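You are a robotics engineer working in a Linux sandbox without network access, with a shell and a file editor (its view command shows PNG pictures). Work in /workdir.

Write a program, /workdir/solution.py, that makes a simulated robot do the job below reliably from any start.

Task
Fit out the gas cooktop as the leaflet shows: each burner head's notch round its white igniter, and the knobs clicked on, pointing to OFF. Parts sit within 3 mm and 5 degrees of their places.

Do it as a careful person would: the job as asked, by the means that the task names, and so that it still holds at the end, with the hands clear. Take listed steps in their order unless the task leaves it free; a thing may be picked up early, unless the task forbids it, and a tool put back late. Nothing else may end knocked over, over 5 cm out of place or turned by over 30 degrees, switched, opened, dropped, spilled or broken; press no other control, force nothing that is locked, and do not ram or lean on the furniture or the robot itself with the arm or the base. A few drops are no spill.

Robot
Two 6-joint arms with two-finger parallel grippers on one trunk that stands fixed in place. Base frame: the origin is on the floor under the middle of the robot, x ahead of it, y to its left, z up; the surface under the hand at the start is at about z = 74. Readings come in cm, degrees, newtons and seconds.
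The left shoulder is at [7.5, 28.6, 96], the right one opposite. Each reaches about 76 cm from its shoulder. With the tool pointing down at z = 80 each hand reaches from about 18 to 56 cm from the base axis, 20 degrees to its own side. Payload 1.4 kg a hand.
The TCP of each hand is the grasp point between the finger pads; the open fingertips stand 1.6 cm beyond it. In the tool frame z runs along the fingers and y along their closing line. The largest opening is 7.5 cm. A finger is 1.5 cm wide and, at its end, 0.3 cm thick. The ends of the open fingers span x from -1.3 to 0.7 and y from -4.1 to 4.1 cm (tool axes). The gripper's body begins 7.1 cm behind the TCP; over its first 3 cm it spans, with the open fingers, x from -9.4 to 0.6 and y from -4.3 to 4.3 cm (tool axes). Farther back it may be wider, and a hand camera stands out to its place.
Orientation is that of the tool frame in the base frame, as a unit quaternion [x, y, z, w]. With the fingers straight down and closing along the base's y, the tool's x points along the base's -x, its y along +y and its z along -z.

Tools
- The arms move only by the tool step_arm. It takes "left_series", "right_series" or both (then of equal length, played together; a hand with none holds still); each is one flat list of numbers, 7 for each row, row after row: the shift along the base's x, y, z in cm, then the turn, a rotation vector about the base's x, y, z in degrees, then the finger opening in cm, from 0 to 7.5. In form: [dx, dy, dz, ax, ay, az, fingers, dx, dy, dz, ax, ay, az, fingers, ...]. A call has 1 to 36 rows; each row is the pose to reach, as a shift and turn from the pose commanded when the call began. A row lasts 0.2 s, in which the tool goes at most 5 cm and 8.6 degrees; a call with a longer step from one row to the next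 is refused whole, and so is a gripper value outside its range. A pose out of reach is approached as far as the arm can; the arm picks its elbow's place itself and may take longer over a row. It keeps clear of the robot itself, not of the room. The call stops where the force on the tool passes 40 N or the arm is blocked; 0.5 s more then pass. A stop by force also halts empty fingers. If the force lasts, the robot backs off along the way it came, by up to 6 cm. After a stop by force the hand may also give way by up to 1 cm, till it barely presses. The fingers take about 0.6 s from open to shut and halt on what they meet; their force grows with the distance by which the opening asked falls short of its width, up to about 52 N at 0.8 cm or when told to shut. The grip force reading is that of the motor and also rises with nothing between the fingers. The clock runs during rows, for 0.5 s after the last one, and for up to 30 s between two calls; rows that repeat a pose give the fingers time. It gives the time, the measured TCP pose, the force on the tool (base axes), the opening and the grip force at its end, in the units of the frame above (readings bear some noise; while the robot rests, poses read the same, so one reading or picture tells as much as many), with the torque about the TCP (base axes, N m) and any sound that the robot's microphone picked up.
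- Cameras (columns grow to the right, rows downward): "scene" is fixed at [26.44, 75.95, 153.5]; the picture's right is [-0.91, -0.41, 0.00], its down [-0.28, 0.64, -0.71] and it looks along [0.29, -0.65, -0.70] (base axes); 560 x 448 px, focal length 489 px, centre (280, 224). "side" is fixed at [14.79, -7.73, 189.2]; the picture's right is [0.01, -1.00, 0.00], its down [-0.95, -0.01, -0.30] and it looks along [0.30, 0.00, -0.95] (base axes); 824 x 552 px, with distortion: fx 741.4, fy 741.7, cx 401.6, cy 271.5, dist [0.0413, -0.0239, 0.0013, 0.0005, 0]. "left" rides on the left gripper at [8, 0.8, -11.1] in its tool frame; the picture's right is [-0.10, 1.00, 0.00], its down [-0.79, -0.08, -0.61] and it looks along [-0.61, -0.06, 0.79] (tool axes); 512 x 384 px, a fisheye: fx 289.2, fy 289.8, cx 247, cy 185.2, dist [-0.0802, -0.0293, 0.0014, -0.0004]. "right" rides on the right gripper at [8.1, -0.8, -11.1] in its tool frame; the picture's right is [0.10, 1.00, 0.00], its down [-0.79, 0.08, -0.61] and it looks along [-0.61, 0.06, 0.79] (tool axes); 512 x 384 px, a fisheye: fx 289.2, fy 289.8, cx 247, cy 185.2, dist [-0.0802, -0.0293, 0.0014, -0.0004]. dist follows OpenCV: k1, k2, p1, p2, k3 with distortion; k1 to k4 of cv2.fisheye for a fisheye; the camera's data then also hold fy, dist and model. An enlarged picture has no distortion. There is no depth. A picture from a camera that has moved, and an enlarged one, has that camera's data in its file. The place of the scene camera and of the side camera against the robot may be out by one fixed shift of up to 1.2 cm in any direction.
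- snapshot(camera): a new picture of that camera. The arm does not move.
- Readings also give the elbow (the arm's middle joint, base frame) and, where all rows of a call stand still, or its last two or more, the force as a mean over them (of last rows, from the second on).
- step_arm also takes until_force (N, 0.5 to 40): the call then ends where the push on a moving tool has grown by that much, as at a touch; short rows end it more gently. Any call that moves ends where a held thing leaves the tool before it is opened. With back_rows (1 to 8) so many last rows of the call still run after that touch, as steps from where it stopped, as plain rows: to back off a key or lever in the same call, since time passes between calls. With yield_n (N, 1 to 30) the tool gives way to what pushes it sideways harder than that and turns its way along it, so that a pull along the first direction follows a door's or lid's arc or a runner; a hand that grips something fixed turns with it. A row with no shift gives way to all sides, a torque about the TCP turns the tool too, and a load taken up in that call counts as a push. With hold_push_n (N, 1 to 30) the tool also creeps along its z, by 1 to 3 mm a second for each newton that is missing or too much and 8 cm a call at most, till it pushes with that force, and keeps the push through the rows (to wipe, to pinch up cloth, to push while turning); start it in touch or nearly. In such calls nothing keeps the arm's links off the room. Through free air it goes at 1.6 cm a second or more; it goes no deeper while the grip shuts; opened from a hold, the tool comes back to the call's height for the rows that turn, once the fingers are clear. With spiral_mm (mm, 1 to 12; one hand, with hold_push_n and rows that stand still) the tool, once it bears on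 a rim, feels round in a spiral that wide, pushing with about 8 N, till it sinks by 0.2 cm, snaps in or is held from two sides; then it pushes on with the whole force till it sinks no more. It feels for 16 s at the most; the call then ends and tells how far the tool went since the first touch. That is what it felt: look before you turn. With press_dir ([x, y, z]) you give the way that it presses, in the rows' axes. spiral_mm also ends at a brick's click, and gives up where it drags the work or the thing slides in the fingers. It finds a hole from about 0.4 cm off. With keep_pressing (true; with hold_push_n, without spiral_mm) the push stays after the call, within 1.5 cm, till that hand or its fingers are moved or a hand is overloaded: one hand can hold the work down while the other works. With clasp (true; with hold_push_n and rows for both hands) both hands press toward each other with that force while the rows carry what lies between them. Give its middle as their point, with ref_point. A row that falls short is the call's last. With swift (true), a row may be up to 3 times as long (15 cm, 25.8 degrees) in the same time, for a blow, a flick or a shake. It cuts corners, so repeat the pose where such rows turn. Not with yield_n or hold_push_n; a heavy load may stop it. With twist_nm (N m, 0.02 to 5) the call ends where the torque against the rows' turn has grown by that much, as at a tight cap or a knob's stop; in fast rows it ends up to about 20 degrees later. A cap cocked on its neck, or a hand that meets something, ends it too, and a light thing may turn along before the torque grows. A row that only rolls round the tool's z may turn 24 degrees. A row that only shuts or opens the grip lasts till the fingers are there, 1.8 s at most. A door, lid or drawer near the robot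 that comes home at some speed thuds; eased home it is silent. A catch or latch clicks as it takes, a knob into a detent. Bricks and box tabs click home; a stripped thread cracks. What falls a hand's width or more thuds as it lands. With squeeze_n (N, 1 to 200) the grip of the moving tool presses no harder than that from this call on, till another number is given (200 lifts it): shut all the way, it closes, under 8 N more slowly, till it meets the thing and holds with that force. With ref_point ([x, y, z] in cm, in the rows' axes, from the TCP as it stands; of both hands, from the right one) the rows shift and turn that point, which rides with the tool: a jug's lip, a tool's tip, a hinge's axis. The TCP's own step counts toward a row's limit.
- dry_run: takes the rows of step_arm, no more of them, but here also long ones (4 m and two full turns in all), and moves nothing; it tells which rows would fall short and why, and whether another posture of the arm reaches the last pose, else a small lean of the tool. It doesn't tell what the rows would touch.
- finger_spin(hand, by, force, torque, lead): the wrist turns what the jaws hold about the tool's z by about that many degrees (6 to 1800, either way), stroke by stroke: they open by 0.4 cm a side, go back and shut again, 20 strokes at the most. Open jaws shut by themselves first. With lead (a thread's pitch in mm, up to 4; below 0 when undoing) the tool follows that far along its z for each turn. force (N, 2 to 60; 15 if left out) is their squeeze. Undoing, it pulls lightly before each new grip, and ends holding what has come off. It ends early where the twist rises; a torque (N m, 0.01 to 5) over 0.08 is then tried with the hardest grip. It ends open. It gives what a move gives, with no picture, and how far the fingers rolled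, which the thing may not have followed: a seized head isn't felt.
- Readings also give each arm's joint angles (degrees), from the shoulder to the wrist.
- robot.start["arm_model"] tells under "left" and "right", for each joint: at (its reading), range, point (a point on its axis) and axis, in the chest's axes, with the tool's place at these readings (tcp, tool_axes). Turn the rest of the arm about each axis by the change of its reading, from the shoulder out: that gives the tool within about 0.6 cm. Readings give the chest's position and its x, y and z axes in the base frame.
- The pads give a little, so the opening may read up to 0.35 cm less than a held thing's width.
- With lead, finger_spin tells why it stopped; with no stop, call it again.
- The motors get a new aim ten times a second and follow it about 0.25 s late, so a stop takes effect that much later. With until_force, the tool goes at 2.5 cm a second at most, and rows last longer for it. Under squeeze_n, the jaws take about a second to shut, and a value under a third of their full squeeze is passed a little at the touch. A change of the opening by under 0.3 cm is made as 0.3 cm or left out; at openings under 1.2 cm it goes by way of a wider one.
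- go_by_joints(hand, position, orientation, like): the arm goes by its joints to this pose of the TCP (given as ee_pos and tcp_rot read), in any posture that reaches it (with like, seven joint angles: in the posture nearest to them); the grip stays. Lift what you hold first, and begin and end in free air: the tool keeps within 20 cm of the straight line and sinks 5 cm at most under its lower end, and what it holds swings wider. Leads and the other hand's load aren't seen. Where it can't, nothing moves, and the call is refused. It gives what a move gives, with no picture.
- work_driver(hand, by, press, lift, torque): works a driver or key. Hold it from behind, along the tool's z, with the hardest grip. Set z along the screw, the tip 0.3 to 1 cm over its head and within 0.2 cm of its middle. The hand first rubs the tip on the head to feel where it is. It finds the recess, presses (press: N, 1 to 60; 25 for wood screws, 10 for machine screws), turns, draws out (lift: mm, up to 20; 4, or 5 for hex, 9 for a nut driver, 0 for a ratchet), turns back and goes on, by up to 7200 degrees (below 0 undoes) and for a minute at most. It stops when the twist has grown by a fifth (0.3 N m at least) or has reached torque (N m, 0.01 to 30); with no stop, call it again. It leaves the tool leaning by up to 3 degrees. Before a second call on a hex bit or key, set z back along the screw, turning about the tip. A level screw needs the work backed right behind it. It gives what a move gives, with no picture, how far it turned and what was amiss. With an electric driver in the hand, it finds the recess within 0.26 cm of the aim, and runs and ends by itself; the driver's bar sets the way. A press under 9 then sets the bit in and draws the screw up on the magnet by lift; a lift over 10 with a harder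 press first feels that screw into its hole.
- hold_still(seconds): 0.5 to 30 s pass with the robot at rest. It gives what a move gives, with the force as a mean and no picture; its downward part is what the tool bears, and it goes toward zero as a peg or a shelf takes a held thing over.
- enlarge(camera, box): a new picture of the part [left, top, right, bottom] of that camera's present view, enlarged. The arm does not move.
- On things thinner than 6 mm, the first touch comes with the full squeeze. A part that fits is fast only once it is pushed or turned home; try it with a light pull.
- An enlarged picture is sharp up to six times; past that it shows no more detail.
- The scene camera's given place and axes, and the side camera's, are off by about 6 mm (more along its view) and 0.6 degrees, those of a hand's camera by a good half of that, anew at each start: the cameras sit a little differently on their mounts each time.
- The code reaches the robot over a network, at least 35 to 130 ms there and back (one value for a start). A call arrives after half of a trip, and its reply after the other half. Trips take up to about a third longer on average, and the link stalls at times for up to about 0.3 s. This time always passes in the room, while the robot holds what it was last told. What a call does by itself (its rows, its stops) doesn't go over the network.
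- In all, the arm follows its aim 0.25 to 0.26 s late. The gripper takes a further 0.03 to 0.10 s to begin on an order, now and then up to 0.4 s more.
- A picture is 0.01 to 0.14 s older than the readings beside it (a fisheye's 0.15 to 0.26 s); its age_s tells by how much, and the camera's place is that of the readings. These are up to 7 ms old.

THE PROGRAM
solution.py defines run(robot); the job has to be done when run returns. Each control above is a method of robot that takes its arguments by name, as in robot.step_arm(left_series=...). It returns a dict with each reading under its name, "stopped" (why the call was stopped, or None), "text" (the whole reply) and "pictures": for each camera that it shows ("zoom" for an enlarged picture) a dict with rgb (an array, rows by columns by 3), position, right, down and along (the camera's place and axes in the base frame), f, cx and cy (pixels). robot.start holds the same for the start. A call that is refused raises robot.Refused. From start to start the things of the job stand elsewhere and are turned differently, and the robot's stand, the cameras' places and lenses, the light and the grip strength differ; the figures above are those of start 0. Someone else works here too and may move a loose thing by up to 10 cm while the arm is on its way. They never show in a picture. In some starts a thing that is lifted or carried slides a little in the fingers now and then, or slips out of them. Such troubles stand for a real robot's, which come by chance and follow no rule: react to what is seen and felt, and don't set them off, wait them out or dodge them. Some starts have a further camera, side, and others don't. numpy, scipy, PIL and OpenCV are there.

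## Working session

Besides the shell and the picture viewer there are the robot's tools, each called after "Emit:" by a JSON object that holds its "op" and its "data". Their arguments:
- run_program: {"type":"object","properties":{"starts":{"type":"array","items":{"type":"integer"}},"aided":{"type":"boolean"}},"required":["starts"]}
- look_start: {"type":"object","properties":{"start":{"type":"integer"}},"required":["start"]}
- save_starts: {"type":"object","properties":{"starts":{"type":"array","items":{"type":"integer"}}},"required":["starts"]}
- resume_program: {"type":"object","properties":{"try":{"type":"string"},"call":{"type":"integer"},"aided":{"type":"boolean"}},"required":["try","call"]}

Start 0 reads:
clock: 0.0
left_ee_pos: [26.4, 7.43, 97.83]
left_tcp_rot: [0.002, 1.0, 0.0, 0.002]
left_contact_force: [0.0, 0.8, -0.2]
left_wrist_torque: [0.0, 0.01, 0.0]
left_gripper_width: 7.49
left_finger_force: 0.1
left_joint angles: [42.4, 13.6, 0.0, 89.6, 76.5, 90.2, 42.1]
left_elbow: [12.1, 24.41, 121.7]
right_ee_pos: [25.62, -46.88, 97.79]
right_tcp_rot: [0.003, 1.0, -0.006, -0.001]
right_contact_force: [0.8, 0.0, 0.0]
right_wrist_torque: [0.0, -0.02, 0.03]
right_gripper_width: 7.49
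right_finger_force: 0.2
right_joint angles: [-34.7, 4.4, 0.0, 100.5, 74.8, 90.6, -34.5]
right_elbow: [9.31, -32.29, 122.3]
chest position: [0.01, -0.02, 96.0]
chest axes: [[1.0, -0.0004, 0.0], [0.0004, 1.0, 0.0], [0.0, 0.0, 1.0]]
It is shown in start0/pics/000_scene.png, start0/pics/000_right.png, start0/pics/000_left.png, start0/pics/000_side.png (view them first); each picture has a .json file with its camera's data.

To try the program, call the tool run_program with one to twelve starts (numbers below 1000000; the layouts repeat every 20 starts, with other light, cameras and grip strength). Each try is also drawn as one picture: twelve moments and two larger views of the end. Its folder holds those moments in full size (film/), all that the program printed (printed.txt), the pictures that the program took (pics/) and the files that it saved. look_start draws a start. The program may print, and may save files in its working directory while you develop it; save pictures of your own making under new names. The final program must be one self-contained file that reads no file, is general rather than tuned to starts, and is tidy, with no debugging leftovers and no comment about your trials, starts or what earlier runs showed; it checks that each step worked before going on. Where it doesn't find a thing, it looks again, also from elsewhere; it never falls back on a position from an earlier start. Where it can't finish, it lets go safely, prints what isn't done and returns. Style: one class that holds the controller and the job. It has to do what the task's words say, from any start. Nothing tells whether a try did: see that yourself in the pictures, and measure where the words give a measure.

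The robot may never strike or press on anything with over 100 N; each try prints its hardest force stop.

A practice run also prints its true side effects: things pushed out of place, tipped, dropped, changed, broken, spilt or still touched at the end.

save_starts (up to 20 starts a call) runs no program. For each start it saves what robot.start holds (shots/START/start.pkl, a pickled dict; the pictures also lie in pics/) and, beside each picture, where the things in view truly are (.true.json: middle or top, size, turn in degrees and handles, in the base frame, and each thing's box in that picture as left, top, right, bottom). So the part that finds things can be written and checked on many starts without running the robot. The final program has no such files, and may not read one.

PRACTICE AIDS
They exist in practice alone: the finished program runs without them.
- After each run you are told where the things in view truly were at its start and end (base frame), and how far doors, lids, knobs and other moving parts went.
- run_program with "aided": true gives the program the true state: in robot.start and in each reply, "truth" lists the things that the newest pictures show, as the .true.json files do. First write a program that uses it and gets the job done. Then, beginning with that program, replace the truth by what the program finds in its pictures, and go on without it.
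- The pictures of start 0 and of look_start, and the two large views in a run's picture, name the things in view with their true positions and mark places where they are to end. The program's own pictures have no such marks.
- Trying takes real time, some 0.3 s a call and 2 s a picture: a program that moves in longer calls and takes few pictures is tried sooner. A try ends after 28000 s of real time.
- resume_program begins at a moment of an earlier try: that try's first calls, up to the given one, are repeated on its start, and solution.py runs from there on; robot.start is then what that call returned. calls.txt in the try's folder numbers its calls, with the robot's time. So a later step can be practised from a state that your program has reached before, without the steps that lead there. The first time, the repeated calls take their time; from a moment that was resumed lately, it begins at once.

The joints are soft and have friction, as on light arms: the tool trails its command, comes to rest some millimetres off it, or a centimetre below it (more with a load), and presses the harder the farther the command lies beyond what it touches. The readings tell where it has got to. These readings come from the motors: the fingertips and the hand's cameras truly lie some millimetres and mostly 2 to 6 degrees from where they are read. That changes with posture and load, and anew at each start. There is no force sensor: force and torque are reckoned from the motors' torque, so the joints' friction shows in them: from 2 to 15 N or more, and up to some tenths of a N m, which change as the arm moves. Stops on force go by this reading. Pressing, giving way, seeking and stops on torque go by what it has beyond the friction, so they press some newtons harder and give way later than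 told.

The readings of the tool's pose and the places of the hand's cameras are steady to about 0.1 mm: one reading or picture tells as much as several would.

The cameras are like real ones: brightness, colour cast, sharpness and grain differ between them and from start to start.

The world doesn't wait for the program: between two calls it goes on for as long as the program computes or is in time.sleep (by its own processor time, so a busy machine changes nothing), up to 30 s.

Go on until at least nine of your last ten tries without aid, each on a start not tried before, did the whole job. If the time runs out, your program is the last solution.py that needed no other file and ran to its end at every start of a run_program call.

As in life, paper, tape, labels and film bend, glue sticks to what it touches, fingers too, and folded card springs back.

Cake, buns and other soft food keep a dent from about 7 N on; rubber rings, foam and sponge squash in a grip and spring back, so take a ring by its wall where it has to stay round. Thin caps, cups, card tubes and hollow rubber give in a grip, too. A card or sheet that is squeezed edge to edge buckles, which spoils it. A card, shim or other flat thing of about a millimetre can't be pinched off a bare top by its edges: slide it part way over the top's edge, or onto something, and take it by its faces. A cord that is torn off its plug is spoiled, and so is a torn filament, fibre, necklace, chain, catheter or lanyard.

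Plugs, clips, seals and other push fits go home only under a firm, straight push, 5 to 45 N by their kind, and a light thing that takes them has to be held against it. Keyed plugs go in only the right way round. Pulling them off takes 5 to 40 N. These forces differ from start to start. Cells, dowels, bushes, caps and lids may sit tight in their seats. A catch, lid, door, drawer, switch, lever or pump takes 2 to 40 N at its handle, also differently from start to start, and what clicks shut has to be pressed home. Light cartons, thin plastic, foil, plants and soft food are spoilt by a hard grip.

```bash
cd /workdir; ls -laR . | head -50; for f in start0/pics/*.json; do echo $f; cat $f; echo; done; nproc; free -g; python3 -V; python3 -c "import cv2, scipy, numpy; print(cv2.__version__, scipy.__version__, numpy.__version__)"
```

```text
.:
total 16
drwxr-xr-x  4 agent agent 4096 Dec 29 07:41 .
drwxr-xr-x 22 root  root  4096 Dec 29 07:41 ..
drwxr-xr-x  2 agent agent 4096 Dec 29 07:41 pics
drwxr-xr-x  3 agent agent 4096 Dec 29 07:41 start0

./pics:
total 8
drwxr-xr-x 2 agent agent 4096 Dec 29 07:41 .
drwxr-xr-x 4 agent agent 4096 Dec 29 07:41 ..

./start0:
total 12
drwxr-xr-x 3 agent agent 4096 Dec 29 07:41 .
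drwxr-xr-x 4 agent agent 4096 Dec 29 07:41 ..
drwxr-xr-x 2 agent agent 4096 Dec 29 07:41 pics

./start0/pics:
total 1524
drwxr-xr-x 2 agent agent   4096 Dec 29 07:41 .
drwxr-xr-x 3 agent agent   4096 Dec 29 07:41 ..
-rw-r--r-- 1 agent agent    272 Jan  1  1970 000_left.json
-rw-r--r-- 1 agent agent 257382 Jan  1  1970 000_left.png
-rw-r--r-- 1 agent agent    275 Jan  1  1970 000_right.json
-rw-r--r-- 1 agent agent 304475 Jan  1  1970 000_right.png
-rw-r--r-- 1 agent agent    194 Jan  1  1970 000_scene.json
-rw-r--r-- 1 agent agent 413593 Jan  1  1970 000_scene.png
-rw-r--r-- 1 agent agent    272 Jan  1  1970 000_side.json
-rw-r--r-- 1 agent agent 555216 Jan  1  1970 000_side.png
start0/pics/000_left.json
{"position": [18.33, 8.27, 108.85], "right": [0.103, 0.9947, 0.0005], "down": [0.7834, -0.0815, 0.6162], "along": [0.6129, -0.063, -0.7876], "f": 289.2, "cx": 247.0, "cy": 185.2, "fy": 289.8, "dist": [-0.0802, -0.0293, 0.0014, -0.0004], "model": "fisheye", "age_s": 0.189}
start0/pics/000_right.json
{"position": [17.54, -47.49, 108.91], "right": [-0.0931, 0.9955, -0.011], "down": [0.7886, 0.0805, 0.6095], "along": [0.6078, 0.0481, -0.7927], "f": 289.2, "cx": 247.0, "cy": 185.2, "fy": 289.8, "dist": [-0.0802, -0.0293, 0.0014, -0.0004], "model": "fisheye", "age_s": 0.193}
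start0/pics/000_scene.json
{"position": [26.44, 75.95, 153.5], "right": [-0.9137, -0.4064, 0.0], "down": [-0.2845, 0.6397, -0.7141], "along": [0.2902, -0.6524, -0.7001], "f": 488.6, "cx": 280.0, "cy": 224.0, "age_s": 0.1}
start0/pics/000_side.json
{"position": [14.79, -7.73, 189.2], "right": [0.0121, -0.9999, 0.0], "down": [-0.9535, -0.0116, -0.3011], "along": [0.301, 0.0037, -0.9536], "f": 741.4, "cx": 401.6, "cy": 271.5, "fy": 741.7, "dist": [0.0413, -0.0239, 0.0013, 0.0005, 0], "model": "radial", "age_s": 0.102}
2
               total        used        free      shared  buff/cache   available
Mem:               3           0           3           0           0           3
Swap:              0           0           0
Python 3.13.15
4.12.0 1.16.1 2.3.5
```

View /workdir/start0/pics/000_scene.png

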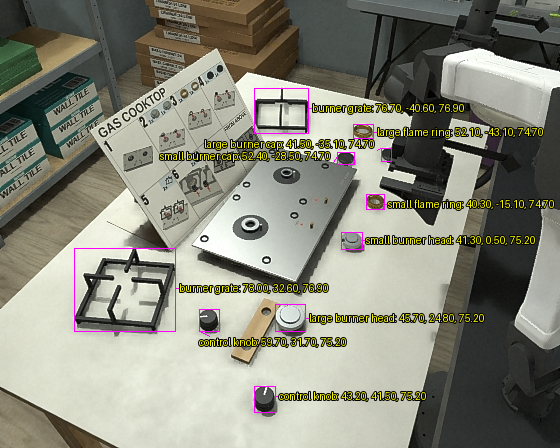

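View /workdir/start0/pics/000_side.png

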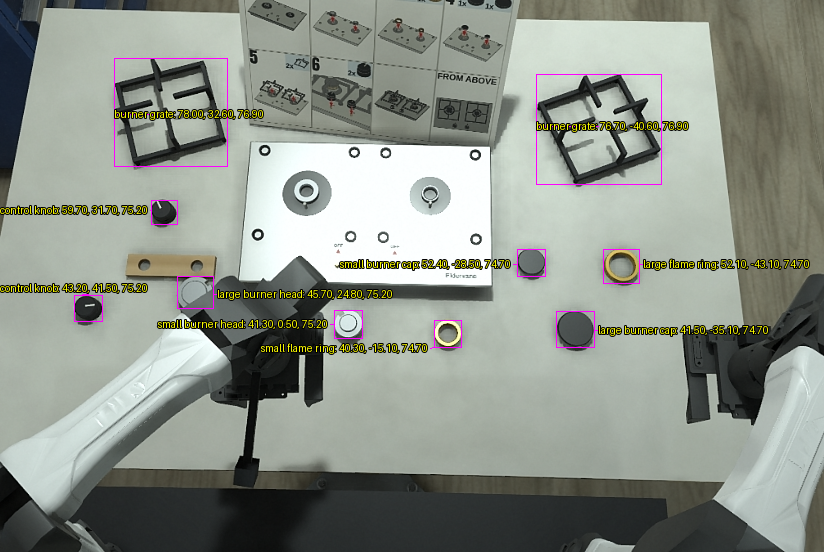

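View /workdir/start0/pics/000_left.png

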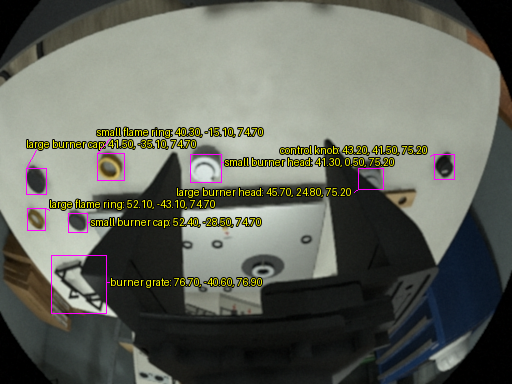

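View /workdir/start0/pics/000_right.png

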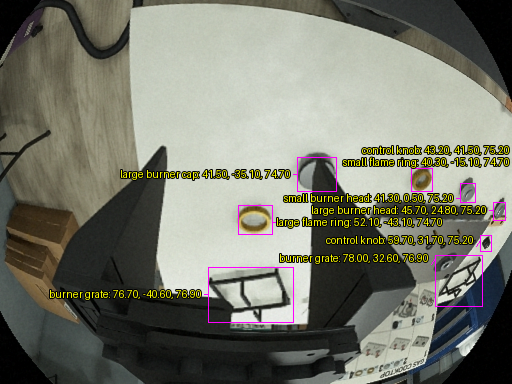

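Emit:
{"op": "save_starts", "data": {"starts": [0,1,2,3,4,5,6,7,8,9,10,11,12,13,14,15,16,17,18,19]}}

```text
shots/0: start.pkl, pics/000_scene.true.json, pics/000_right.true.json, pics/000_left.true.json, pics/000_side.true.json
shots/1: start.pkl, pics/000_scene.true.json, pics/000_right.true.json, pics/000_left.true.json, pics/000_side.true.json
shots/2: start.pkl, pics/000_scene.true.json, pics/000_right.true.json, pics/000_left.true.json, pics/000_side.true.json
shots/3: start.pkl, pics/000_scene.true.json, pics/000_right.true.json, pics/000_left.true.json, pics/000_side.true.json
shots/4: start.pkl, pics/000_scene.true.json, pics/000_right.true.json, pics/000_left.true.json, pics/000_side.true.json
shots/5: start.pkl, pics/000_scene.true.json, pics/000_right.true.json, pics/000_left.true.json, pics/000_side.true.json
shots/6: start.pkl, pics/000_scene.true.json, pics/000_right.true.json, pics/000_left.true.json, pics/000_side.true.json
shots/7: start.pkl, pics/000_scene.true.json, pics/000_right.true.json, pics/000_left.true.json, pics/000_side.true.json
shots/8: start.pkl, pics/000_scene.true.json, pics/000_right.true.json, pics/000_left.true.json, pics/000_side.true.json
shots/9: start.pkl, pics/000_scene.true.json, pics/000_right.true.json, pics/000_left.true.json, pics/000_side.true.json
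shots/10: start.pkl, pics/000_scene.true.json, pics/000_right.true.json, pics/000_left.true.json, pics/000_side.true.json
shots/11: start.pkl, pics/000_scene.true.json, pics/000_right.true.json, pics/000_left.true.json, pics/000_side.true.json
shots/12: start.pkl, pics/000_scene.true.json, pics/000_right.true.json, pics/000_left.true.json, pics/000_side.true.json
shots/13: start.pkl, pics/000_scene.true.json, pics/000_right.true.json, pics/000_left.true.json, pics/000_side.true.json
shots/14: start.pkl, pics/000_scene.true.json, pics/000_right.true.json, pics/000_left.true.json, pics/000_side.true.json
shots/15: start.pkl, pics/000_scene.true.json, pics/000_right.true.json, pics/000_left.true.json, pics/000_side.true.json
shots/16: start.pkl, pics/000_scene.true.json, pics/000_right.true.json, pics/000_left.true.json, pics/000_side.true.json
shots/17: start.pkl, pics/000_scene.true.json, pics/000_right.true.json, pics/000_left.true.json, pics/000_side.true.json
shots/18: start.pkl, pics/000_scene.true.json, pics/000_right.true.json, pics/000_left.true.json, pics/000_side.true.json
shots/19: start.pkl, pics/000_scene.true.json, pics/000_right.true.json, pics/000_left.true.json, pics/000_side.true.json
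```

```bash
cd /workdir; ls -R shots/0 shots/1; cat shots/0/pics/000_scene.true.json; echo; python3 -c "
import pickle
s=pickle.load(open('shots/0/start.pkl','rb'))
for k,v in s.items():
    if k=='pictures':
        for c,p in v.items():
            print(c,{a:(b.shape if hasattr(b,'shape') and a=='rgb' else b) for a,b in p.items()})
    else: print(k,repr(v))
"; for i in $(seq 0 19); do echo $i $(ls shots/$i/pics/*.png); done
```

```text
shots/0:
pics
start.pkl

shots/0/pics:
000_left.json
000_left.png
000_left.true.json
000_right.json
000_right.png
000_right.true.json
000_scene.json
000_scene.png
000_scene.true.json
000_side.json
000_side.png
000_side.true.json

shots/1:
pics
start.pkl

shots/1/pics:
000_left.json
000_left.png
000_left.true.json
000_right.json
000_right.png
000_right.true.json
000_scene.json
000_scene.png
000_scene.true.json
000_side.json
000_side.png
000_side.true.json
{"time_s": 0.0, "things": [{"name": "large burner head", "centre": [45.7, 24.8, 75.2], "size": [5.6, 5.5, 2.5], "yaw": 43.0, "tilt": 0, "foot_top_z": [74.0, 76.5], "box": [275, 304, 305, 331]}, {"name": "large flame ring", "centre": [52.1, -43.1, 74.7], "size": [5.4, 5.4, 1.3], "yaw": -129.0, "tilt": 0, "foot_top_z": [74.0, 75.3], "box": [353, 124, 373, 138]}, {"name": "large burner cap", "centre": [41.5, -35.1, 74.7], "size": [5.7, 5.7, 1.4], "yaw": 114.0, "tilt": 0, "foot_top_z": [74.0, 75.4], "box": [381, 148, 391, 161]}, {"name": "burner grate", "centre": [78.0, 32.6, 76.9], "size": [15.6, 15.6, 5.8], "yaw": 19.0, "tilt": 0, "foot_top_z": [74.0, 79.8], "box": [74, 248, 175, 331]}, {"name": "small burner head", "centre": [41.3, 0.5, 75.2], "size": [4.4, 4.3, 2.5], "yaw": 128.0, "tilt": 0, "foot_top_z": [74.0, 76.5], "box": [341, 232, 362, 249]}, {"name": "small flame ring", "centre":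 [40.3, -15.1, 74.7], "size": [4.2, 4.2, 1.3], "yaw": 81.0, "tilt": 0, "foot_top_z": [74.0, 75.3], "box": [366, 194, 384, 209]}, {"name": "small burner cap", "centre": [52.4, -28.5, 74.7], "size": [4.5, 4.5, 1.4], "yaw": 87.0, "tilt": 0, "foot_top_z": [74.0, 75.4], "box": [337, 152, 354, 164]}, {"name": "burner grate", "centre": [76.7, -40.6, 76.9], "size": [15.6, 15.6, 5.8], "yaw": 22.0, "tilt": 0, "foot_top_z": [74.0, 79.8], "box": [254, 88, 308, 133]}, {"name": "control knob", "centre": [59.7, 31.7, 75.2], "size": [3.6, 3.6, 2.4], "yaw": -60.0, "tilt": 0, "foot_top_z": [74.0, 76.4], "box": [199, 309, 219, 331]}, {"name": "control knob", "centre": [43.2, 41.5, 75.2], "size": [3.6, 3.6, 2.4], "yaw": -172.0, "tilt": 0, "foot_top_z": [74.0, 76.4], "box": [254, 386, 275, 412]}]}
stopped None
text 'clock: 0.0\nleft_ee_pos: [26.4, 7.43, 97.83]\nleft_tcp_rot: [0.002, 1.0, 0.0, 0.002]\nleft_contact_force: [0.0, 0.8, -0.2]\nleft_wrist_torque: [0.0, 0.01, 0.0]\nleft_gripper_width: 7.49\nleft_finger_force: 0.1\nleft_joint angles: [42.4, 13.6, 0.0, 89.6, 76.5, 90.2, 42.1]\nleft_elbow: [12.1, 24.41, 121.7]\nright_ee_pos: [25.62, -46.88, 97.79]\nright_tcp_rot: [0.003, 1.0, -0.006, -0.001]\nright_contact_force: [0.8, 0.0, 0.0]\nright_wrist_torque: [0.0, -0.02, 0.03]\nright_gripper_width: 7.49\nright_finger_force: 0.2\nright_joint angles: [-34.7, 4.4, 0.0, 100.5, 74.8, 90.6, -34.5]\nright_elbow: [9.31, -32.29, 122.3]\nchest position: [0.01, -0.02, 96.0]\nchest axes: [[1.0, -0.0004, 0.0], [0.0004, 1.0, 0.0], [0.0, 0.0, 1.0]]'
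clock 0.0
left_ee_pos [26.4, 7.43, 97.83]
left_tcp_rot [0.002, 1.0, 0.0, 0.002]
left_contact_force [0.0, 0.8, -0.2]
left_wrist_torque [0.0, 0.01, 0.0]
left_gripper_width 7.49
left_finger_force 0.1
left_joint angles [42.4, 13.6, 0.0, 89.6, 76.5, 90.2, 42.1]
left_elbow [12.1, 24.41, 121.7]
right_ee_pos [25.62, -46.88, 97.79]
right_tcp_rot [0.003, 1.0, -0.006, -0.001]
right_contact_force [0.8, 0.0, 0.0]
right_wrist_torque [0.0, -0.02, 0.03]
right_gripper_width 7.49
right_finger_force 0.2
right_joint angles [-34.7, 4.4, 0.0, 100.5, 74.8, 90.6, -34.5]
right_elbow [9.31, -32.29, 122.3]
chest position [0.01, -0.02, 96.0]
chest axes [[1.0, -0.0004, 0.0], [0.0004, 1.0, 0.0], [0.0, 0.0, 1.0]]
scene {'position': array([ 26.44,  75.95, 153.5 ]), 'right': array([-0.9137, -0.4064,  0.    ]), 'down': array([-0.2845,  0.6397, -0.7141]), 'along': array([ 0.2902, -0.6524, -0.7001]), 'f': 488.6, 'cx': 280.0, 'cy': 224.0, 'age_s': 0.1, 'rgb': (448, 560, 3)}
right {'position': array([ 17.54, -47.49, 108.91]), 'right': array([-0.0931,  0.9955, -0.011 ]), 'down': array([0.7886, 0.0805, 0.6095]), 'along': array([ 0.6078,  0.0481, -0.7927]), 'f': 289.2, 'cx': 247.0, 'cy': 185.2, 'fy': 289.8, 'dist': array([-0.0802, -0.0293,  0.0014, -0.0004]), 'model': 'fisheye', 'age_s': 0.193, 'rgb': (384, 512, 3)}
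left {'position': array([ 18.33,   8.27, 108.85]), 'right': array([1.030e-01, 9.947e-01, 5.000e-04]), 'down': array([ 0.7834, -0.0815,  0.6162]), 'along': array([ 0.6129, -0.063 , -0.7876]), 'f': 289.2, 'cx': 247.0, 'cy': 185.2, 'fy': 289.8, 'dist': array([-0.0802, -0.0293,  0.0014, -0.0004]), 'model': 'fisheye', 'age_s': 0.189, 'rgb': (384, 512, 3)}
side {'position': array([ 14.79,  -7.73, 189.2 ]), 'right': array([ 0.0121, -0.9999,  0.    ]), 'down': array([-0.9535, -0.0116, -0.3011]), 'along': array([ 0.301 ,  0.0037, -0.9536]), 'f': 741.4, 'cx': 401.6, 'cy': 271.5, 'fy': 741.7, 'dist': array([ 0.0413, -0.0239,  0.0013,  0.0005,  0.    ]), 'model': 'radial', 'age_s': 0.102, 'rgb': (552, 824, 3)}
arm_model {'left': {'at': [42.41, 13.63, 0.0, 89.62, 76.48, 90.21, 42.1], 'range': [[-148.0, 173.0], [-88.0, 118.0], [0.0, 0.0], [2.0, 175.0], [-88.0, 88.0], [2.0, 178.0], [-118.0, 118.0]], 'point': [[6.0, 30.0, -4.09], [7.47, 28.65, 0.0], [7.47, 28.65, 0.0], [12.07, 24.45, 25.66], [30.69, 7.44, 25.88], [33.63, 4.75, 18.5], [30.74, 7.42, 14.95]], 'axis': [[0.0, 0.0, -1.0], [0.6745, 0.7383, 0.0], [0.0, 0.0, 0.0], [0.6745, 0.7383, 0.0], [0.6745, 0.7383, 0.0], [0.7383, -0.6745, 0.0046], [-0.0059, 0.0004, 1.0]], 'slides': [False, False, False, False, False, False, False], 'tcp': [26.42, 7.44, 1.82], 'tool_axes': [[-1.0, 0.0054, -0.0059], [0.0054, 1.0, -0.0003], [0.0059, -0.0004, -1.0]]}, 'right': {'at': [-34.75, 4.43, 0.0, 100.49, 74.76, 90.57, -34.49], 'range': [[-148.0, 173.0], [-88.0, 118.0], [0.0, 0.0], [2.0, 175.0], [-88.0, 88.0], [2.0, 178.0], [-118.0, 118.0]], 'point': [[6.0, -30.0, -4.09], [7.64, -31.14, 0.0], [7.64, -31.14, 0.0], [9.32, -32.3, 26.32], [30.04, -46.67, 25.81], [33.32, -48.95, 18.43], [30.07, -46.74, 14.88]], 'axis': [[0.0, 0.0, 1.0], [0.57, 0.8217, 0.0], [0.0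, 0.0, 0.0], [0.57, 0.8217, 0.0], [0.57, 0.8217, 0.0], [-0.8216, 0.57, -0.0055], [-0.0011, -0.0114, -0.9999]], 'slides': [False, False, False, False, False, False, False], 'tcp': [25.66, -46.87, 1.78], 'tool_axes': [[-1.0, 0.0046, 0.0011], [0.0046, 0.9999, -0.0114], [-0.0011, -0.0114, -0.9999]]}}
0 shots/0/pics/000_left.png shots/0/pics/000_right.png shots/0/pics/000_scene.png shots/0/pics/000_side.png
1 shots/1/pics/000_left.png shots/1/pics/000_right.png shots/1/pics/000_scene.png shots/1/pics/000_side.png
2 shots/2/pics/000_left.png shots/2/pics/000_right.png shots/2/pics/000_scene.png shots/2/pics/000_side.png
3 shots/3/pics/000_left.png shots/3/pics/000_right.png shots/3/pics/000_scene.png shots/3/pics/000_side.png
4 shots/4/pics/000_left.png shots/4/pics/000_right.png shots/4/pics/000_scene.png shots/4/pics/000_side.png
5 shots/5/pics/000_left.png shots/5/pics/000_right.png shots/5/pics/000_scene.png shots/5/pics/000_side.png
6 shots/6/pics/000_left.png shots/6/pics/000_right.png shots/6/pics/000_scene.png shots/6/pics/000_side.png
7 shots/7/pics/000_left.png shots/7/pics/000_right.png shots/7/pics/000_scene.png shots/7/pics/000_side.png
8 shots/8/pics/000_left.png shots/8/pics/000_right.png shots/8/pics/000_scene.png shots/8/pics/000_side.png
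9 shots/9/pics/000_left.png shots/9/pics/000_right.png shots/9/pics/000_scene.png shots/9/pics/000_side.png
10 shots/10/pics/000_left.png shots/10/pics/000_right.png shots/10/pics/000_scene.png shots/10/pics/000_side.png
11 shots/11/pics/000_left.png shots/11/pics/000_right.png shots/11/pics/000_scene.png shots/11/pics/000_side.png
12 shots/12/pics/000_left.png shots/12/pics/000_right.png shots/12/pics/000_scene.png shots/12/pics/000_side.png
13 shots/13/pics/000_left.png shots/13/pics/000_right.png shots/13/pics/000_scene.png shots/13/pics/000_side.png
14 shots/14/pics/000_left.png shots/14/pics/000_right.png shots/14/pics/000_scene.png shots/14/pics/000_side.png
15 shots/15/pics/000_left.png shots/15/pics/000_right.png shots/15/pics/000_scene.png shots/15/pics/000_side.png
16 shots/16/pics/000_left.png shots/16/pics/000_right.png shots/16/pics/000_scene.png shots/16/pics/000_side.png
17 shots/17/pics/000_left.png shots/17/pics/000_right.png shots/17/pics/000_scene.png shots/17/pics/000_side.png
18 shots/18/pics/000_left.png shots/18/pics/000_right.png shots/18/pics/000_scene.png shots/18/pics/000_side.png
19 shots/19/pics/000_left.png shots/19/pics/000_right.png shots/19/pics/000_scene.png shots/19/pics/000_side.png
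```

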